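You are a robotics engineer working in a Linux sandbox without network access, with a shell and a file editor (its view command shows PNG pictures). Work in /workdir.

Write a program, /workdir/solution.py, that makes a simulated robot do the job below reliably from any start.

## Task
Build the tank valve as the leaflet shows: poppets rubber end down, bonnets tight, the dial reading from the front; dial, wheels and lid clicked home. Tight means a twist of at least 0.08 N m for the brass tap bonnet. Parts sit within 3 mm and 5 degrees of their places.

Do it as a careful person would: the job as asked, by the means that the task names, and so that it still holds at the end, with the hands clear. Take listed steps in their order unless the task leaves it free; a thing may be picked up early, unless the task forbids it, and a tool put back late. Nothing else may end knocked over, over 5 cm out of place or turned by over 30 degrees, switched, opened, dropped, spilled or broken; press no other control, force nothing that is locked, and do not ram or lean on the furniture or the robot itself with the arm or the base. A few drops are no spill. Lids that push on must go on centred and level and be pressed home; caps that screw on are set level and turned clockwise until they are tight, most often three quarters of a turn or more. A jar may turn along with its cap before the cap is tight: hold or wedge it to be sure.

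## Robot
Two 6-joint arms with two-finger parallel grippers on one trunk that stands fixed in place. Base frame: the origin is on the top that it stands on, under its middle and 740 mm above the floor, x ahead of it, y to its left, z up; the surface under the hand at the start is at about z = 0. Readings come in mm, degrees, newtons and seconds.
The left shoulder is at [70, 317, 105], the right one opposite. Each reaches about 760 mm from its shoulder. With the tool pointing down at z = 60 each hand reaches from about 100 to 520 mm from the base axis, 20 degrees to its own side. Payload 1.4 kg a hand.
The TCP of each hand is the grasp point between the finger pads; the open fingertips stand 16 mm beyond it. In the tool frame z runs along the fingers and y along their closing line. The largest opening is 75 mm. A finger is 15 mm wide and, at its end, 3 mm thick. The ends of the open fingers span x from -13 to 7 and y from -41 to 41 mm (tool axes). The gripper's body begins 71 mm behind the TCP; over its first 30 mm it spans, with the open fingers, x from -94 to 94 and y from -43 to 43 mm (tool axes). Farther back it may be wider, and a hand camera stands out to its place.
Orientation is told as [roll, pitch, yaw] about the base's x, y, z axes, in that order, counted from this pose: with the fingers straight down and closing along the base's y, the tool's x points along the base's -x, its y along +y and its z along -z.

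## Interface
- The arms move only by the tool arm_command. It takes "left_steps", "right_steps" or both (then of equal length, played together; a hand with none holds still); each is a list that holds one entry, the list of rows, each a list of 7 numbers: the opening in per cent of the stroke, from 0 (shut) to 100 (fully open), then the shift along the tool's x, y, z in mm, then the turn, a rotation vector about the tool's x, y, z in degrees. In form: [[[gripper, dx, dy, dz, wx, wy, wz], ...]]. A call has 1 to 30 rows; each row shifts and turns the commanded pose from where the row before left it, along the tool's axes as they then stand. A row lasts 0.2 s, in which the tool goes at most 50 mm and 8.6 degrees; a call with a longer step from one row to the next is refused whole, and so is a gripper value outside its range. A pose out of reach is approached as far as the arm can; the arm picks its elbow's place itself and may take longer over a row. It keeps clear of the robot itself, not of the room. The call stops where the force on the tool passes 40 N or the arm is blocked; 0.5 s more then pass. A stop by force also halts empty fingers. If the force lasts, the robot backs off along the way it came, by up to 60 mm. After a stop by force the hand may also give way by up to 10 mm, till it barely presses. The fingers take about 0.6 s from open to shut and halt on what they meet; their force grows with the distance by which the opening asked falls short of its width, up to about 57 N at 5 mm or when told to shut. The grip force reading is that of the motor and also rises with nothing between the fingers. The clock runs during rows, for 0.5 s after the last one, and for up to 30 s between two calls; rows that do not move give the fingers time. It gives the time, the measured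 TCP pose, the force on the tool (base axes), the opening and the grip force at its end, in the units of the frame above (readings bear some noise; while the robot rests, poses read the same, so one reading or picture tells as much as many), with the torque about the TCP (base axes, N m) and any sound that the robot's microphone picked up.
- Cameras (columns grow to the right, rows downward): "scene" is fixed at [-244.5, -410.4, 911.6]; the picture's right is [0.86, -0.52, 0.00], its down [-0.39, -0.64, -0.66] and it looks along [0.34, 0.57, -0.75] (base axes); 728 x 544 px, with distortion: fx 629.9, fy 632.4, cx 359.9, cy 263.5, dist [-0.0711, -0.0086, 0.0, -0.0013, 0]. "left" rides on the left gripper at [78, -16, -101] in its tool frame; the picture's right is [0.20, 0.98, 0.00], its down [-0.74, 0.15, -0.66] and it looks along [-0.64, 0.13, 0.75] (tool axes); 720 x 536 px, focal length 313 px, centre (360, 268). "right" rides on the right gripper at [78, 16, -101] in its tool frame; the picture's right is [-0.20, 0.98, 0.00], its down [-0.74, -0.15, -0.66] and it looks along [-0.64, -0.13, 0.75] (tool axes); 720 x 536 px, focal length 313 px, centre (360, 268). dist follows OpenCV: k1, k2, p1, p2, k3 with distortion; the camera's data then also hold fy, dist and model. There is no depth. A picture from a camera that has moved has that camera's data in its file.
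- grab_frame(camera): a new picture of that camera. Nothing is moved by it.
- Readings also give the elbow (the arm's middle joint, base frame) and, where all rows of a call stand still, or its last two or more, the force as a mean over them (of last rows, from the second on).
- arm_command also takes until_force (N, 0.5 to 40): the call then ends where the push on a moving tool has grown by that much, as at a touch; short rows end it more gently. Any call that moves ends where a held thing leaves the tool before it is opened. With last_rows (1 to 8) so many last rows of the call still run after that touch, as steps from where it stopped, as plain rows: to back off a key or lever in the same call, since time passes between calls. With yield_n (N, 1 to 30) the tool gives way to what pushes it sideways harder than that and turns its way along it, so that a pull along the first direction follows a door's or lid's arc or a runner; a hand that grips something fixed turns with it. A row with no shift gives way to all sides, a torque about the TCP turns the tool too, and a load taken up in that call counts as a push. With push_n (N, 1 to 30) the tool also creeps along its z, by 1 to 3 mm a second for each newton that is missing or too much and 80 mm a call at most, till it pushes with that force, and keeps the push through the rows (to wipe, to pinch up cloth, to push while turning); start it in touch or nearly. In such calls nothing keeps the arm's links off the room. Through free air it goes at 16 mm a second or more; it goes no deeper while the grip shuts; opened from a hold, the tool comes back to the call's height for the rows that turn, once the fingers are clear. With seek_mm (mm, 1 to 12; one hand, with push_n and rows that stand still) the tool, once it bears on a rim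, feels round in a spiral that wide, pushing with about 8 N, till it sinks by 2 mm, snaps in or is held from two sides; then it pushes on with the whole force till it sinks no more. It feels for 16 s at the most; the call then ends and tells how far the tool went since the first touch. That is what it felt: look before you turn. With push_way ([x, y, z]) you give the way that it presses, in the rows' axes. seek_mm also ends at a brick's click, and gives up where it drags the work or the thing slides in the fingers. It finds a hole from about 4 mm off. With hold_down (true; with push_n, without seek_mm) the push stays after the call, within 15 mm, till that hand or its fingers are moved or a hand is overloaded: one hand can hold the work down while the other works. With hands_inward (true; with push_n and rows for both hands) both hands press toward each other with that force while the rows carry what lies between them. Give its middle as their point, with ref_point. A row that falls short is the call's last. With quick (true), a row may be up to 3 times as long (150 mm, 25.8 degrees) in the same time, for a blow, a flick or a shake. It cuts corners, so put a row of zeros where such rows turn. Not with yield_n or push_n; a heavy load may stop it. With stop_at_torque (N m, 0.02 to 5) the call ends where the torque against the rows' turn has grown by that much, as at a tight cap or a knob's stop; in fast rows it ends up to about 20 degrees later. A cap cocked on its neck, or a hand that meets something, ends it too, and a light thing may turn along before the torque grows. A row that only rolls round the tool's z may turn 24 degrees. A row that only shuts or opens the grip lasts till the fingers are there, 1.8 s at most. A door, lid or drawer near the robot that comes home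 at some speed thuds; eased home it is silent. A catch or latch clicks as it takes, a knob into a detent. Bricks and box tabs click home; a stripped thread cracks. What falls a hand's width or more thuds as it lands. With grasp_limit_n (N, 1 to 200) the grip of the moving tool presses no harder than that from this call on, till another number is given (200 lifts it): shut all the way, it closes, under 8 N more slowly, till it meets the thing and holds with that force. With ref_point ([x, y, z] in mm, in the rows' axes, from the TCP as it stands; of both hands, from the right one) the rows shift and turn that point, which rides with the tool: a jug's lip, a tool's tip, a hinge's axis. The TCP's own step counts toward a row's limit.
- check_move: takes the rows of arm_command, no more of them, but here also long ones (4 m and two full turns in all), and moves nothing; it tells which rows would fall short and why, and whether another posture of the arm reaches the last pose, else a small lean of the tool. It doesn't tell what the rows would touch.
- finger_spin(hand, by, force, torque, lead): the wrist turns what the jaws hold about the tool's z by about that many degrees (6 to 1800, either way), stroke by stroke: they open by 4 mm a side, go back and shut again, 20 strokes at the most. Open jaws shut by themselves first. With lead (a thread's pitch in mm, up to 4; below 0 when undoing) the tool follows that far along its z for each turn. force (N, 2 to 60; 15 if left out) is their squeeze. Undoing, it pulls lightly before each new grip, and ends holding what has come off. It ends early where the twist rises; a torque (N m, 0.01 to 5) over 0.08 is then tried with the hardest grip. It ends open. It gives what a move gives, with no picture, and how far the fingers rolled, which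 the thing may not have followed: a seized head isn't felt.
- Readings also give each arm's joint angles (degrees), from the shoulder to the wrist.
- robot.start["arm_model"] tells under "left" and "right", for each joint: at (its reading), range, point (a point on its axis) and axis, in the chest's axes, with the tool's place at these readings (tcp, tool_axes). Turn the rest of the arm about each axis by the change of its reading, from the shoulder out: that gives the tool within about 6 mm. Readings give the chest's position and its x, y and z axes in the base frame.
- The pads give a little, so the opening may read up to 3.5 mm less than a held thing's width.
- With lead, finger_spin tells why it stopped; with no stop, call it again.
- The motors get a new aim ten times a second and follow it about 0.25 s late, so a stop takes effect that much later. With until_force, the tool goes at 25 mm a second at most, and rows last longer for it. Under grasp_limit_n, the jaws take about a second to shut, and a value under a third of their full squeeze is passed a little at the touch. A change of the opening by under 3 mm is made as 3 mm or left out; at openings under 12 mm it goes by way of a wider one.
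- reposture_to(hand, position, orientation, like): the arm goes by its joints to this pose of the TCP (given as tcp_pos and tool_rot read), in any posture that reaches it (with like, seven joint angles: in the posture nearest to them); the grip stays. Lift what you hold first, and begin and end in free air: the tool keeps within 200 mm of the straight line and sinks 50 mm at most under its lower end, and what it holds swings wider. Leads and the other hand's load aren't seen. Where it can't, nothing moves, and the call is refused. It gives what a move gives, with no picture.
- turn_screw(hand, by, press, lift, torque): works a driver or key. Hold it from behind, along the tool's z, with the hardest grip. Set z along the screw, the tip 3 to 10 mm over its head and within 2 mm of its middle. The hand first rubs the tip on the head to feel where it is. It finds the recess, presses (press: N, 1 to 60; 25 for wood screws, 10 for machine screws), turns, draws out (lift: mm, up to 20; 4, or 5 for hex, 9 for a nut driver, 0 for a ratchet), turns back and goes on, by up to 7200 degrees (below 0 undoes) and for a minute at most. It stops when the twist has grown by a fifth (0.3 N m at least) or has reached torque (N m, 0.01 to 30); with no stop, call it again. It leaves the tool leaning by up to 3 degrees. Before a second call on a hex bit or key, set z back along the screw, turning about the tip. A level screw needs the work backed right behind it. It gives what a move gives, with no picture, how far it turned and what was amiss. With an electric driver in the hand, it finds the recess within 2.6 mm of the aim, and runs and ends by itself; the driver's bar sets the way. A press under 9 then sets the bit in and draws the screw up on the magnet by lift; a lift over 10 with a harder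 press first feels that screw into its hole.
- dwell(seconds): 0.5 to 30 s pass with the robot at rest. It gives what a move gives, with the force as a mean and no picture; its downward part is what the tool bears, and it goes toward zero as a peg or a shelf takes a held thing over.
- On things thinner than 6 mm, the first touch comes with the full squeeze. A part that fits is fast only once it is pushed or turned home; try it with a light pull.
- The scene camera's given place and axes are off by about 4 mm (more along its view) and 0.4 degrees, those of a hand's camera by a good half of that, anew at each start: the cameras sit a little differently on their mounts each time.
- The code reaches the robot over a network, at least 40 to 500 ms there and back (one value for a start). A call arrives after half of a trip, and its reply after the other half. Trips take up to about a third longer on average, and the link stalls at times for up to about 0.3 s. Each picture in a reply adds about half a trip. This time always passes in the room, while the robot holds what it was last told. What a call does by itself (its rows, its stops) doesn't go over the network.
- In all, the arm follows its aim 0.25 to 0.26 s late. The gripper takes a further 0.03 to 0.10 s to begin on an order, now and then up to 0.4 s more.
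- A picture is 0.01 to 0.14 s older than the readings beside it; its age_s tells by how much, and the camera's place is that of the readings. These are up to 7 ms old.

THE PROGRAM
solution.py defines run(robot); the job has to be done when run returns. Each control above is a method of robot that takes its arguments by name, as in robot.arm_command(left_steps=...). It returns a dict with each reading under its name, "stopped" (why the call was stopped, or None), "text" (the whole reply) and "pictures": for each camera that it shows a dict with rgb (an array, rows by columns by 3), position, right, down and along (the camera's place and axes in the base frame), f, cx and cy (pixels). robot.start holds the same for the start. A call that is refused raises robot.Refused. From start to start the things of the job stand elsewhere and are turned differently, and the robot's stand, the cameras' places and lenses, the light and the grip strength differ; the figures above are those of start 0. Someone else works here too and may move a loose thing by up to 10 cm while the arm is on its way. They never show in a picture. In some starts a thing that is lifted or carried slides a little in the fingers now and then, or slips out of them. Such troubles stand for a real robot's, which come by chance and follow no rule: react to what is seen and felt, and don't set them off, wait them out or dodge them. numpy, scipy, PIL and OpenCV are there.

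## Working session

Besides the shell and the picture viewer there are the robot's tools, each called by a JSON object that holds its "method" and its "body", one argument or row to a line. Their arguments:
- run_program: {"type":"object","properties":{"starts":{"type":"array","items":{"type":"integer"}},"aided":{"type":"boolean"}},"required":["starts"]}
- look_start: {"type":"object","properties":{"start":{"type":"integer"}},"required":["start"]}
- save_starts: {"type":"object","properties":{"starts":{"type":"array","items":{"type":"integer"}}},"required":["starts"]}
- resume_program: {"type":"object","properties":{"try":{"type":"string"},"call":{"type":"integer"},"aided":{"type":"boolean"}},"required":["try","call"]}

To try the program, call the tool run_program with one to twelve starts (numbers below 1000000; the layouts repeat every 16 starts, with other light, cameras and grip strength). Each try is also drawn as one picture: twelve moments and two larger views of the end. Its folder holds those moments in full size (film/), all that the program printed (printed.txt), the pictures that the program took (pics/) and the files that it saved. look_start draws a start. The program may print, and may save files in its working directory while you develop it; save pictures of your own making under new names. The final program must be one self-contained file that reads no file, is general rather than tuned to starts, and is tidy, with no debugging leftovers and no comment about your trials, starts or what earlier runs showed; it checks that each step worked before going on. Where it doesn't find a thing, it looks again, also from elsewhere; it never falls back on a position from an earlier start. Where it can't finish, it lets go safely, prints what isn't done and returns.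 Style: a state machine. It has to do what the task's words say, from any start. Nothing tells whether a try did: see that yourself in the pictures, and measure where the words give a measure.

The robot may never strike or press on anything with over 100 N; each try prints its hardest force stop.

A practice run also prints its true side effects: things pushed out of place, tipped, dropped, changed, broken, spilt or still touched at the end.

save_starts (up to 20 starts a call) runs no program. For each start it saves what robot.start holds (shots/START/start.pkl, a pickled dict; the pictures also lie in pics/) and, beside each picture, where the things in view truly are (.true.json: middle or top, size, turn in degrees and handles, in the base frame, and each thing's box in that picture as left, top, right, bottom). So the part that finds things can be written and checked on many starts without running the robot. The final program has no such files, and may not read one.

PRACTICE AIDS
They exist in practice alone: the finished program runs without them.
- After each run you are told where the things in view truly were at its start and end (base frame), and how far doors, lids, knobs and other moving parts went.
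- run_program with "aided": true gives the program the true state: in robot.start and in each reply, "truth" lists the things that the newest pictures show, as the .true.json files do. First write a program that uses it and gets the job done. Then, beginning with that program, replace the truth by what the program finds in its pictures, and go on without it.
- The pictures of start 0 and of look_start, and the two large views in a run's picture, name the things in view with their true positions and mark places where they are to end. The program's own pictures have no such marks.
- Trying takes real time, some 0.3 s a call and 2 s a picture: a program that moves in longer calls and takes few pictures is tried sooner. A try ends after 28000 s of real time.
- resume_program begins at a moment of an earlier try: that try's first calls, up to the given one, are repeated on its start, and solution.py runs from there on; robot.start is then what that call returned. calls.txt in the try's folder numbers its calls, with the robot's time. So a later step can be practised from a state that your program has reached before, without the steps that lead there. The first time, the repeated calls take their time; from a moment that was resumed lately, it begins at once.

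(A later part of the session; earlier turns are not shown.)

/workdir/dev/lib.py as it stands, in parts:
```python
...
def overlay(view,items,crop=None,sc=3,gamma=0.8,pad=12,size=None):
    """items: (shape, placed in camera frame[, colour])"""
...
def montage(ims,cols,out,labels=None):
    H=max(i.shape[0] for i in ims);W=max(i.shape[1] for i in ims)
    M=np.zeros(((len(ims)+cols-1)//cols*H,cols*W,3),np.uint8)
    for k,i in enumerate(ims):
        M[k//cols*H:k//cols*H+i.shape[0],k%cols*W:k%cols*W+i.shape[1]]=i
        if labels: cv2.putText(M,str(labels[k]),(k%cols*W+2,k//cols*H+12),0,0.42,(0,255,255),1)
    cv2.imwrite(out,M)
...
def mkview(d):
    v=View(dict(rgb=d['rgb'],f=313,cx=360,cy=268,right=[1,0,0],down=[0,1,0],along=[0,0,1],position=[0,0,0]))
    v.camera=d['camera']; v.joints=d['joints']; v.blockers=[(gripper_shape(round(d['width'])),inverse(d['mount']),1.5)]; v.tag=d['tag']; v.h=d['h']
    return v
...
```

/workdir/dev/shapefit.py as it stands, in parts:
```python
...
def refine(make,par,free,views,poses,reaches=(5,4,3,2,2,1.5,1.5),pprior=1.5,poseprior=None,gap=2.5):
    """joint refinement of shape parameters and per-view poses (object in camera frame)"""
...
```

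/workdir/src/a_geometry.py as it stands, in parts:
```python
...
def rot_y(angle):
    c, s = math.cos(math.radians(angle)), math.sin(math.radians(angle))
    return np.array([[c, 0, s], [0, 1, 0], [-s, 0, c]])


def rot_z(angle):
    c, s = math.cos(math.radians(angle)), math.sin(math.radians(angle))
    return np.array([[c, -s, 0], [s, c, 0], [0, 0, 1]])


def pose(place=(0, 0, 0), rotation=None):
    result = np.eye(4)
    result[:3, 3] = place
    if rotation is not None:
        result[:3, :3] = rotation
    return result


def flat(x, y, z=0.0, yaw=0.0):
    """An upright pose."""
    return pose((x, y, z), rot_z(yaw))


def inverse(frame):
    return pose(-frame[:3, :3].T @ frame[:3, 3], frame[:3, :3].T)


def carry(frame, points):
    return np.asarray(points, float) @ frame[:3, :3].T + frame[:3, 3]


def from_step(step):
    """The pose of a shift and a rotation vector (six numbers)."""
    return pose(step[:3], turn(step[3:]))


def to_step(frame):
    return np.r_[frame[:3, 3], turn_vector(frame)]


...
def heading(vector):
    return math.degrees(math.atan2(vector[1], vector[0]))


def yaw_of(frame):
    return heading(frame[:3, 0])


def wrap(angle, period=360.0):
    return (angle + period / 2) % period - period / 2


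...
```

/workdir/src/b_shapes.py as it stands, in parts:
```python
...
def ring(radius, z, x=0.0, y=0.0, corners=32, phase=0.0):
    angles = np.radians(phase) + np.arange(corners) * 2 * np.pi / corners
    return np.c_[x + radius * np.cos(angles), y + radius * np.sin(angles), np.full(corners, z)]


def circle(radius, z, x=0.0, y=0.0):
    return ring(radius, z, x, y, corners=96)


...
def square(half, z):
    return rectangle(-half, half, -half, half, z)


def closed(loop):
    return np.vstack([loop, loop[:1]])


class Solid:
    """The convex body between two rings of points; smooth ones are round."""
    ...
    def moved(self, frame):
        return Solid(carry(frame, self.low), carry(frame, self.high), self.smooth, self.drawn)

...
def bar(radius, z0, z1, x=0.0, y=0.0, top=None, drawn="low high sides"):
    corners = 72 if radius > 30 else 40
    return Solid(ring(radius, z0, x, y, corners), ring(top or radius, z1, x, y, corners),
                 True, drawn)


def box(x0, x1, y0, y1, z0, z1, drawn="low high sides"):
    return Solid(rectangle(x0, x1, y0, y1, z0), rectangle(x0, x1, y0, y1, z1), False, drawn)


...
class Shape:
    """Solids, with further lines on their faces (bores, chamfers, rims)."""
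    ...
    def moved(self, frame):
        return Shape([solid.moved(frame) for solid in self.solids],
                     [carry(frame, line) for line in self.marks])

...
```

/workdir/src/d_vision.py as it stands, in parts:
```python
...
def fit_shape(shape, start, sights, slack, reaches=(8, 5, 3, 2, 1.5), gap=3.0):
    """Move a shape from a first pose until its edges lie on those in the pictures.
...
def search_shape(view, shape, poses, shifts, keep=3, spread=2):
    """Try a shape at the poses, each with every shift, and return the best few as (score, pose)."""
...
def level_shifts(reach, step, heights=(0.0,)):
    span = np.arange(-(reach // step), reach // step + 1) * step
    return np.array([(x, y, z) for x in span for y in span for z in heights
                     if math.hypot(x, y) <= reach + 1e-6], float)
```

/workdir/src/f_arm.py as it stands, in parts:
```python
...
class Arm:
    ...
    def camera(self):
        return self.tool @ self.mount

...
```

View /workdir/v/b.png

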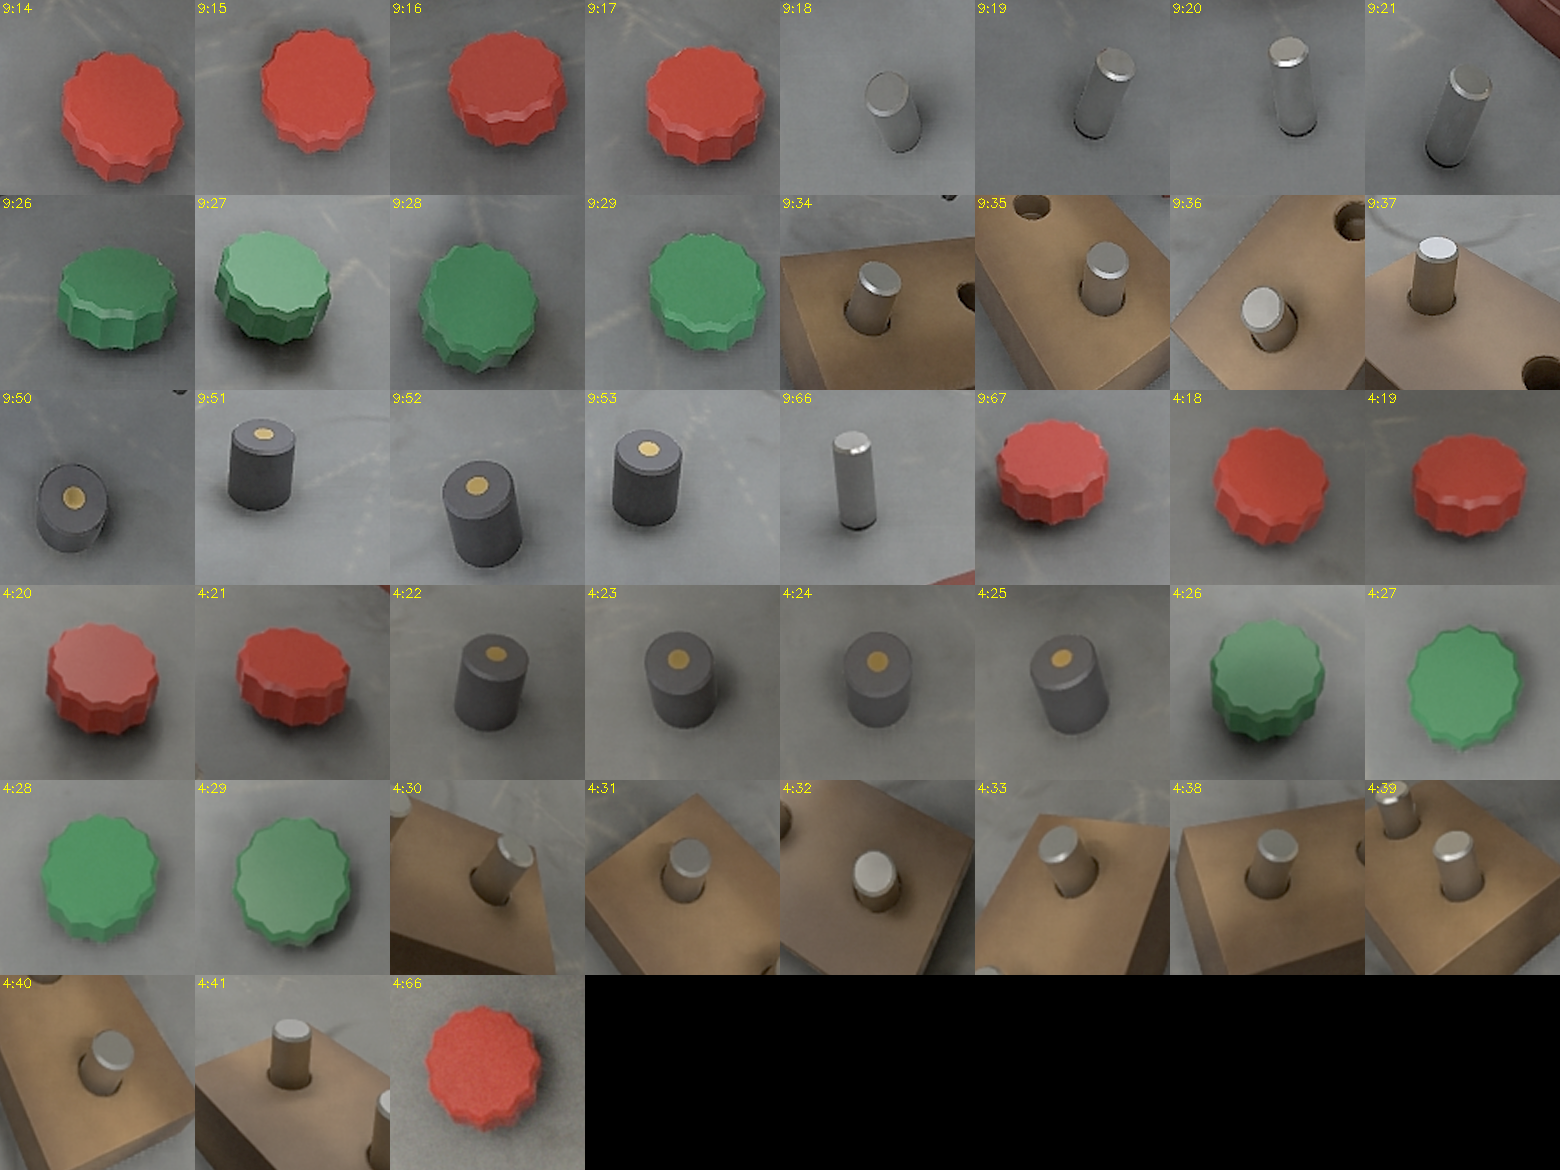

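View /workdir/v/a.png

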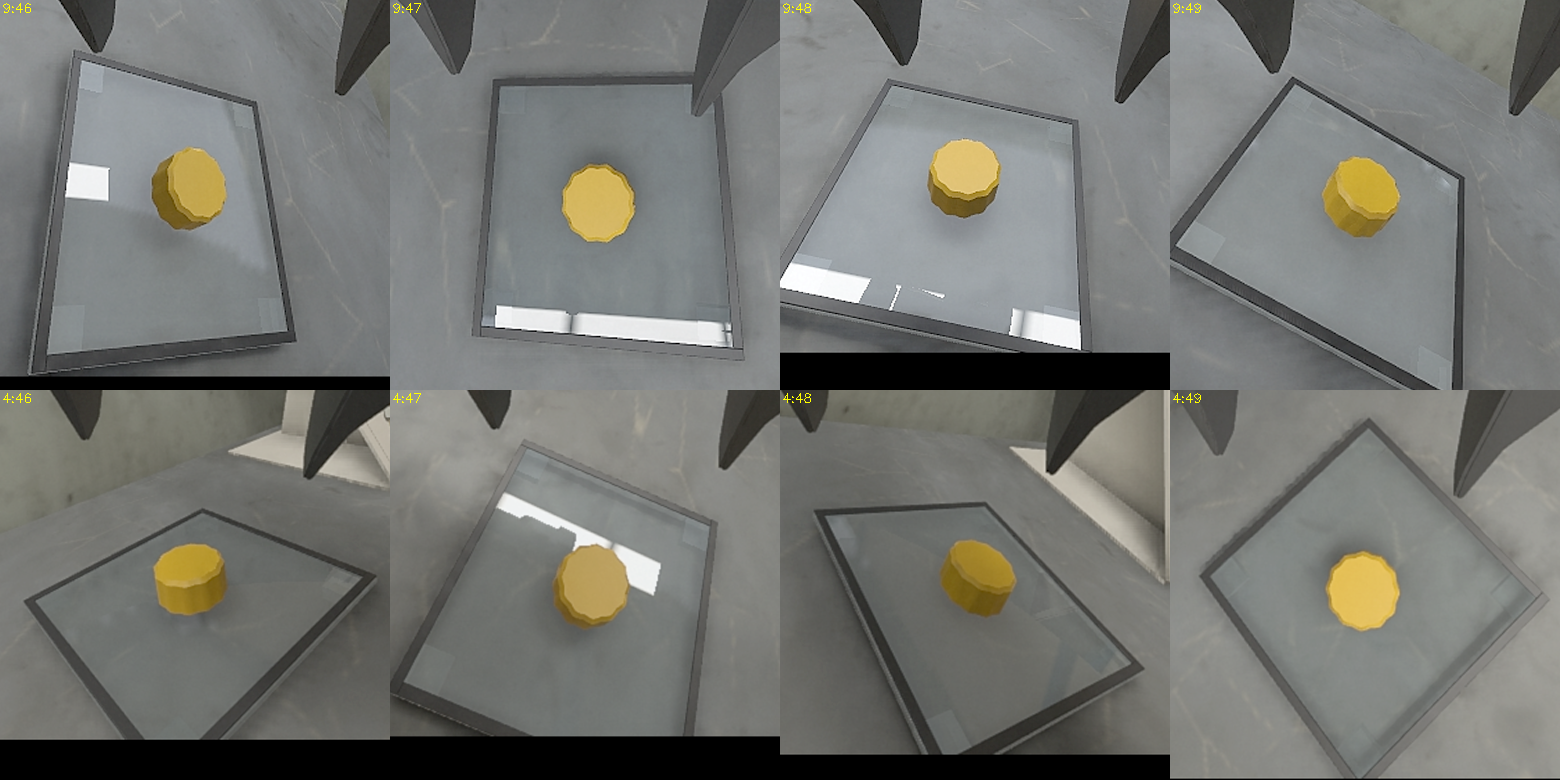

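```bash
cd /workdir && cat > dev/p1.py <<'E'
from shapefit import *
def fluted(radius,z,depth,phase=0):
    a=np.arange(72)*5.0; r=radius-depth*np.sin(np.radians(a*6))**2
    r=radius-depth*np.abs(np.sin(np.radians(a*6)))
    return np.c_[r*np.cos(np.radians(a+phase)),r*np.sin(np.radians(a+phase)),np.full(72,z)]
def poppet(r,rr,zr,c,H): return Shape([bar(rr,0,zr,drawn='low'),bar(r,zr,H-c,drawn='low high sides'),bar(r,H-c,H,top=r-c,drawn='high')])
def rotor(r,c,H,rd): return Shape([bar(r,0,H-c),bar(r,H-c,H,top=r-c,drawn='high')],[closed(circle(rd,H))])
def dial(r,c,H,rf): return Shape([bar(r,0,H-c,drawn='low sides'),bar(r,H-c,H,top=r-c,drawn='high')],[closed(circle(rf,H))])
def wheel(r,d,z0,c,H):
    return Shape([bar(r-d-.1,z0,H-.1,drawn=''),bar(8,0,z0,drawn='')],[closed(fluted(r,z0,d)),closed(fluted(r,H-c,d))])
def bonnet(rt,z1,R,z2,rc,z3,rs,H):
    return Shape([bar(rt,0,z1,drawn='low sides'),Solid(ring(R,z1,corners=6,phase=30),ring(R,z2,corners=6,phase=30)),bar(rc,z2,z3,drawn='high'),bar(rs,z3,H)])
def block(a,b,H,hx,hr): return Shape([box(-a,a,-b,b,0,H)],[closed(circle(hr,H,x)) for x in(-hx,hx)])
def lid(a,ai,z0,z1,r,d,H,c):
    return Shape([box(-a,a,-a,a,z0,z1,drawn='high'),bar(r-d-.1,z1,H-.1,drawn='')],[closed(square(ai,z1)),closed(fluted(r,z1,d)),closed(fluted(r,H-c,d))])
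def housing(a,t,H,f,o,s,sz):
    i=a-t
    S=[box(x0,x1,-a,a,0,H,drawn='') for x0,x1 in((-a,-i),(i,a))]
    for y0,y1 in((-a,-i),(i,a)): S+=[box(-a,-s,y0,y1,0,H,drawn=''),box(s,a,y0,y1,0,H,drawn=''),box(-s,s,y0,y1,0,sz,drawn='')]
    S+=[box(x0,x1,-i,i,0,f,drawn='') for x0,x1 in((-i,-o),(o,i))]+[box(-i,i,y0,y1,0,f,drawn='') for y0,y1 in((-i,-o),(o,i))]
    L=[closed(square(a,0)),closed(square(i,f)),closed(square(o,f)),closed(square(o,0))]
    for w in (a,i):
        L+=[np.array([(-w,-w,H),(-w,w,H)]),np.array([(w,-w,H),(w,w,H)])]
        for y in(-w,w): L+=[np.array(p) for p in(lambda P:zip(P,P[1:]))([(-w,y,H),(-s,y,H),(-s,y,sz),(s,y,sz),(s,y,H),(w,y,H)])]+[np.array([(x,y,0 if w==a else f),(x,y,H)]) for x in(-w,w)]
    return Shape(S,L)
def stub(x0,x1,x2,x3,w,wi,H,r,zc,xe,ri,zg):
    along=lambda rr,a,b,drawn: bar(rr,a,b,drawn=drawn).moved(pose((0,0,zc),rot_y(90)))
    S=[box(x0,x1,-w,w,0,H),box(x2,x3,-w,w,0,H),box(x1,x2,-wi,wi,zg,H,drawn=''),along(r,x3,xe,'high sides')]
    for s in S[:2]: s.drawn=''
    top=[(x0,-w),(x1,-w),(x1,-wi),(x2,-wi),(x2,-w),(x3,-w),(x3,w),(x2,w),(x2,wi),(x1,wi),(x1,w),(x0,w),(x0,-w)]
    L=[np.array([(*p,H),(*q,H)]) for p,q in zip(top,top[1:])]+[np.array([(x,y,0),(x,y,H)]) for x in(x0,x1,x2,x3) for y in(-w,w)]+[np.array([(x,-w,0),(x,w,0)]) for x in(x0,x3)]
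    L+=[carry(pose((0,0,zc),rot_y(90)),closed(circle(ri,x))) for x in(x0,xe)]
    return Shape(S,L)
K={'poppet':(poppet,dict(r=6,rr=5.5,zr=2,c=.8,H=28),[]),'rotor':(rotor,dict(r=9.5,c=.7,H=20,rd=3),[]),'dial':(dial,dict(r=18,c=.5,H=15,rf=16.5),[]),
 'wheel':(wheel,dict(r=17,d=1.3,z0=5,c=1.2,H=16),['H']),'bonnet':(bonnet,dict(rt=7.7,z1=7,R=12.7,z2=19,rc=10.5,z3=21,rs=4.3,H=32),[]),
 'block':(block,dict(a=40,b=26,H=22,hx=20,hr=7),[]),'lid':(lid,dict(a=68,ai=63,z0=7,z1=10,r=16,d=1,H=27,c=1.2),['z0','H']),
 'valve housing':(housing,dict(a=68,t=3,H=76,f=3,o=51,s=17,sz=42),[]),'stub':(stub,dict(x0=-16,x1=-13.5,x2=-9.5,x3=-7,w=20,wi=16,H=38,r=12.5,zc=20,xe=16,ri=9,zg=4),['zg'])}
def go(name):
    make,par,fixed=K[name]; groups=[]
    for st in (9,4):
        D=pickle.load(open(f'runs/010_start{st}/data.pkl','rb'))
        for t in D['truth']:
            if name not in t['name']: continue
            V=[mkview(d) for d in D['views'] if d['tag']==t['name']+str(t['centre'][:2])][:4]
            if len(V)<2: continue
            z0=t['foot_top_z'][0]; base=flat(*t['centre'][:2],z0)
            if name=='poppet' and z0>5:
                b=[u for u in D['truth'] if 'block' in u['name']][0]; continue
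            if t['tilt']: P=[base@pose((0,0,11),rot_z(t['yaw']+y)@rot_y(90))@pose((0,0,-16)) for y in range(0,360,90)]
            else: P=[base@flat(0,0,0,t['yaw']+y) for y in {'wheel':range(0,30,5),'bonnet':range(0,60,10),'stub':range(0,360,90),'valve housing':(0,90)}.get(name,[0])]
            sh=make(**par); c=search_shape(V[0],sh,P,level_shifts(18,1),keep=3)
            f=max([fit_shape(sh,p,[(v,v.camera) for v in V],[5,5,5,1,1,5] if not t['tilt'] else [5]*6,(6,4,3,2)) for s,p in c],key=lambda f:f.quality)
            groups.append([V,f.pose,t,st])
    for it in range(2):
        views=[v for g in groups for v in g[0]]; poses=[inverse(v.camera)@g[1] for g in groups for v in g[0]]
        par,poses=refine(make,par,[k for k in par if k not in fixed],views,poses,reaches=(4,3,2,2,1.5),pprior=2,poseprior=[.7,.7,.7,.3,.3,.5],gap=2)
        k=0
        for g in groups:
            d=np.mean([to_step(inverse(g[1])@v.camera@poses[k+i]) for i,v in enumerate(g[0])],0); g[1]=g[1]@from_step(d); k+=len(g[0])
    sh=make(**par)
    for g in groups: print('   ',g[3],'off',(carry(g[1],sh.middle)-g[2]['centre']).round(1),'yaw',round(wrap(yaw_of(g[1])-g[2]['yaw']),1) if not g[2]['tilt'] else round(wrap(heading(g[1][:3,2])-g[2]['yaw']),1),'q',[round(fit_shape(sh,g[1],[(v,v.camera)],[3,3,3,1,1,2],(3,2,1.5)).quality,2) for v in g[0]])
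    return [overlay(v,[(sh,p)],size=380,gamma=.6,pad=5) for v,p in list(zip(views,poses))[1::max(1,len(views)//4)][:4]]
if __name__=='__main__':
    ims=[]
    for n in sys.argv[1:]: print(n); ims+=go(n)
    montage(ims,4,'v/a.png')
E
OMP_NUM_THREADS=1 python3 dev/p1.py poppet rotor dial wheel bonnet
```

```text
poppet
r=5.88(0.04)  rr=5.77(0.16)  zr=1.66(0.31)  c=0.88(0.06)  H=27.28(0.27) inl 0.84
r=5.87(0.04)  rr=5.86(0.14)  zr=1.50(0.29)  c=0.88(0.06)  H=27.07(0.25) inl 0.85
    9 off [-8.   1.1  1.1] yaw 1.2 q [0.84, 0.89, 0.85, 0.83]
rotor
r=9.92(0.03)  c=-0.01(0.04)  H=18.37(0.10)  rd=2.83(0.11) inl 0.88
r=9.92(0.03)  c=-0.01(0.04)  H=18.30(0.10)  rd=2.84(0.11) inl 0.89
    9 off [-11.1   1.8   2.8] yaw 1.2 q [0.74, 0.9, 0.91, 0.9]
    4 off [ 0.5 -0.8  0.1] yaw -0.1 q [0.89, 0.88, 0.9, 0.89]
dial
r=17.63(0.05)  c=1.28(0.06)  H=14.85(0.10)  rf=16.32(0.04) inl 0.75
r=17.63(0.05)  c=1.49(0.05)  H=14.85(0.09)  rf=16.12(0.04) inl 0.79
    9 off [-9.8  1.1  1. ] yaw -0.4 q [0.94, 0.95, 0.93, 0.72]
    4 off [-0.9  0.6  1.6] yaw 3.1 q [0.97, 0.97, 0.97, 0.98]
wheel
r=16.96(0.05)  d=1.19(0.06)  z0=5.98(0.29)  c=1.55(0.28) inl 0.87
r=16.93(0.05)  d=1.19(0.06)  z0=6.03(0.29)  c=1.50(0.28) inl 0.82
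    9 off [-7.3 -0.4  0.6] yaw 16.3 q [0.9, 0.84, 0.91, 0.88]
    9 off [-6.7  1.5  1.6] yaw 14.9 q [0.87, 0.86, 0.91, 0.9]
    4 off [0.1 0.1 0.8] yaw 14.7 q [0.86, 0.88, 0.9, 0.87]
    4 off [-0.5  0.2  0.6] yaw 15.0 q [0.9, 0.68, 0.85, 0.69]
bonnet
rt=7.68(0.07)  z1=5.97(0.08)  R=12.45(0.03)  z2=18.01(0.10)  rc=10.12(0.04)  z3=20.27(0.08)  rs=4.45(0.03)  H=30.56(0.11) inl 0.74
rt=7.73(0.07)  z1=5.88(0.08)  R=12.49(0.03)  z2=17.64(0.09)  rc=10.08(0.04)  z3=20.17(0.08)  rs=4.51(0.03)  H=30.40(0.11) inl 0.74
    9 off [-10.2   0.2   1.2] yaw 59.6 q [0.85, 0.84, 0.85, 0.72]
    9 off [-9.2  1.2  0.9] yaw 0.6 q [0.78, 0.81, 0.82, 0.83]
    4 off [-1.1  0.5  0.4] yaw 0.8 q [0.82, 0.8, 0.76, 0.82]
    4 off [0.8 0.4 1.1] yaw -0.9 q [0.81, 0.8, 0.8, 0.74]
```

View /workdir/v/a.png

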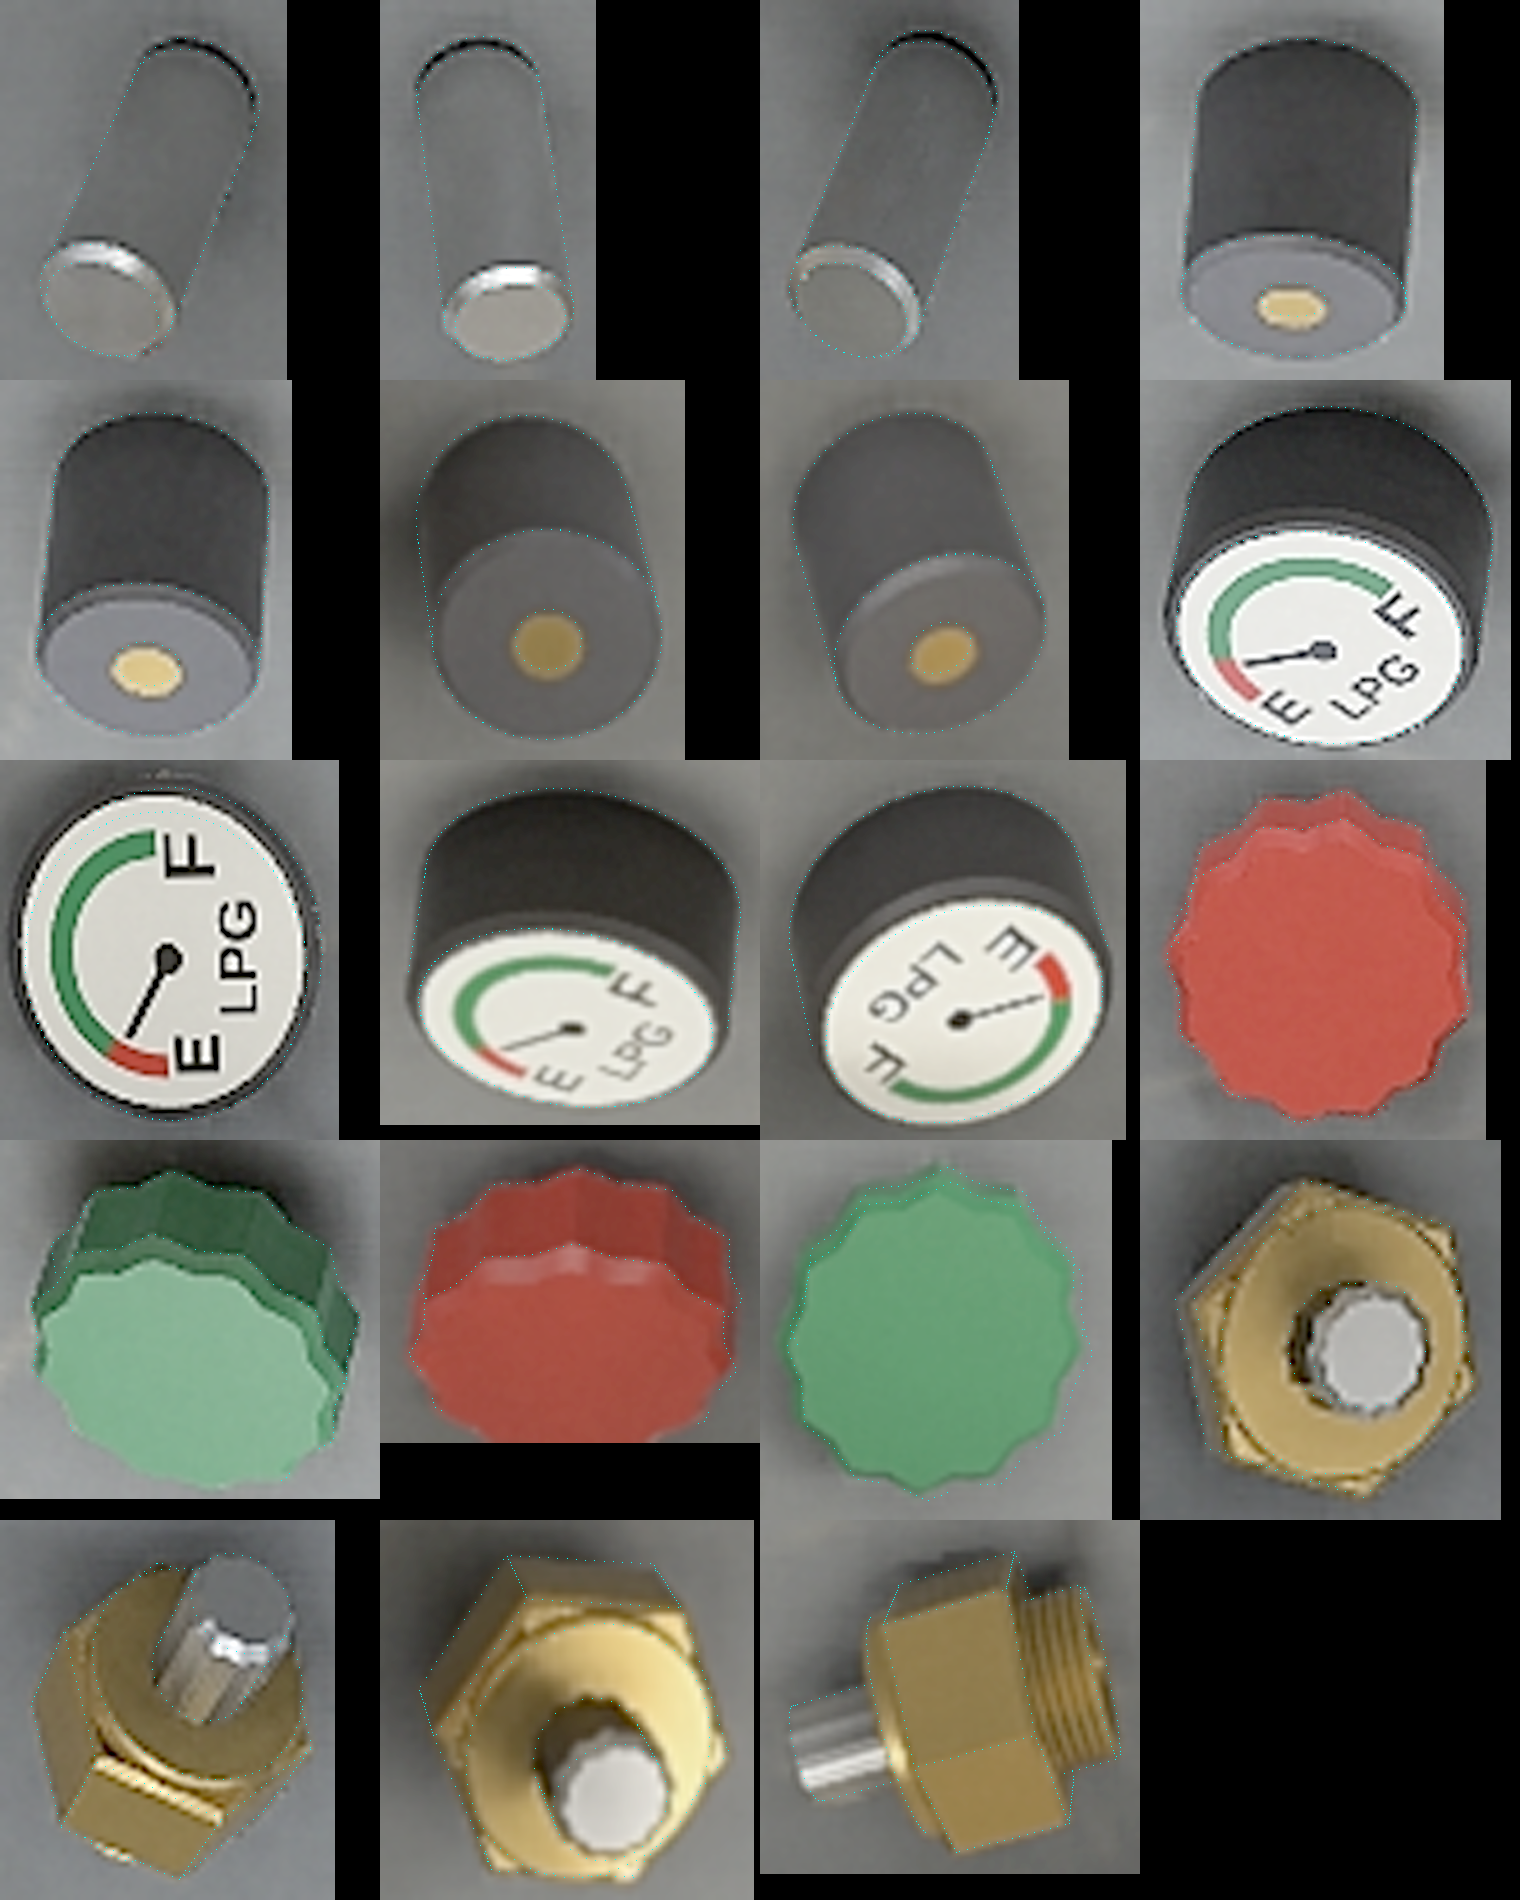

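```bash
cd /workdir && OMP_NUM_THREADS=1 python3 dev/p1.py block lid "valve housing" stub
```

```text
block
a=39.56(0.06)  b=25.70(0.04)  H=21.46(0.06)  hx=19.81(0.05)  hr=6.97(0.03) inl 0.91
a=39.54(0.06)  b=25.68(0.04)  H=21.46(0.06)  hx=19.80(0.05)  hr=6.96(0.03) inl 0.91
    9 off [-8.   2.3  1.3] yaw 0.8 q [0.87, 0.92, 0.93, 0.92]
    4 off [0.  0.5 0.9] yaw -0.3 q [0.93, 0.88, 0.9, 0.89]
lid
a=68.22(0.11)  ai=63.03(0.10)  z1=9.68(0.40)  r=16.02(0.51)  d=-0.76(0.57)  c=0.78(0.41) inl 0.93
a=68.32(0.11)  ai=63.12(0.10)  z1=9.40(0.40)  r=18.28(0.14)  d=1.61(0.19)  c=0.99(0.40) inl 0.87
    9 off [-7.8  2.4  6.2] yaw -0.1 q [0.89, 0.9, 0.71, 0.89]
    4 off [ 1.9 -0.2  5. ] yaw -0.2 q [0.87, 0.87, 0.87, 0.88]
valve housing
a=68.32(0.07)  t=3.04(0.02)  H=74.80(0.10)  f=2.47(0.09)  o=50.58(0.05)  s=15.61(0.04)  sz=36.71(0.11) inl 0.83
a=68.22(0.07)  t=2.98(0.02)  H=74.43(0.11)  f=2.11(0.10)  o=50.54(0.05)  s=15.65(0.04)  sz=36.38(0.12) inl 0.81
    9 off [-4.1 -1.7  0.6] yaw 90.3 q [0.86, 0.86, 0.84, 0.62]
    4 off [ 2.8 -2.1 -0.4] yaw 90.1 q [0.81, 0.73, 0.77, 0.77]
stub
x0=-16.26(0.18)  x1=-13.04(0.19)  x2=-9.53(0.19)  x3=-6.23(0.18)  w=19.90(0.03)  wi=15.00(0.08)  H=37.50(0.12)  r=12.81(0.04)  zc=20.00(0.12)  xe=15.13(0.19)  ri=9.65(0.06) inl 0.64
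x0=-16.22(0.18)  x1=-13.00(0.19)  x2=-9.49(0.19)  x3=-6.18(0.18)  w=19.92(0.03)  wi=15.01(0.08)  H=37.49(0.12)  r=12.86(0.04)  zc=20.01(0.12)  xe=15.13(0.19)  ri=9.67(0.05) inl 0.65
    9 off [-5.1 -1.2  1.8] yaw 0.6 q [0.93, 0.79, 0.75, 0.0]
    9 off [-2.1 -4.2  1.3] yaw -0.2 q [0.82, 0.47, 0.45, 0.6]
    4 off [ 0.3 -1.4 -0.1] yaw -0.2 q [0.88, 0.82, 0.88, 0.92]
    4 off [-0.8 -5.  -0.4] yaw 0.1 q [0.7, 0.9, 0.75, 0.12]
```

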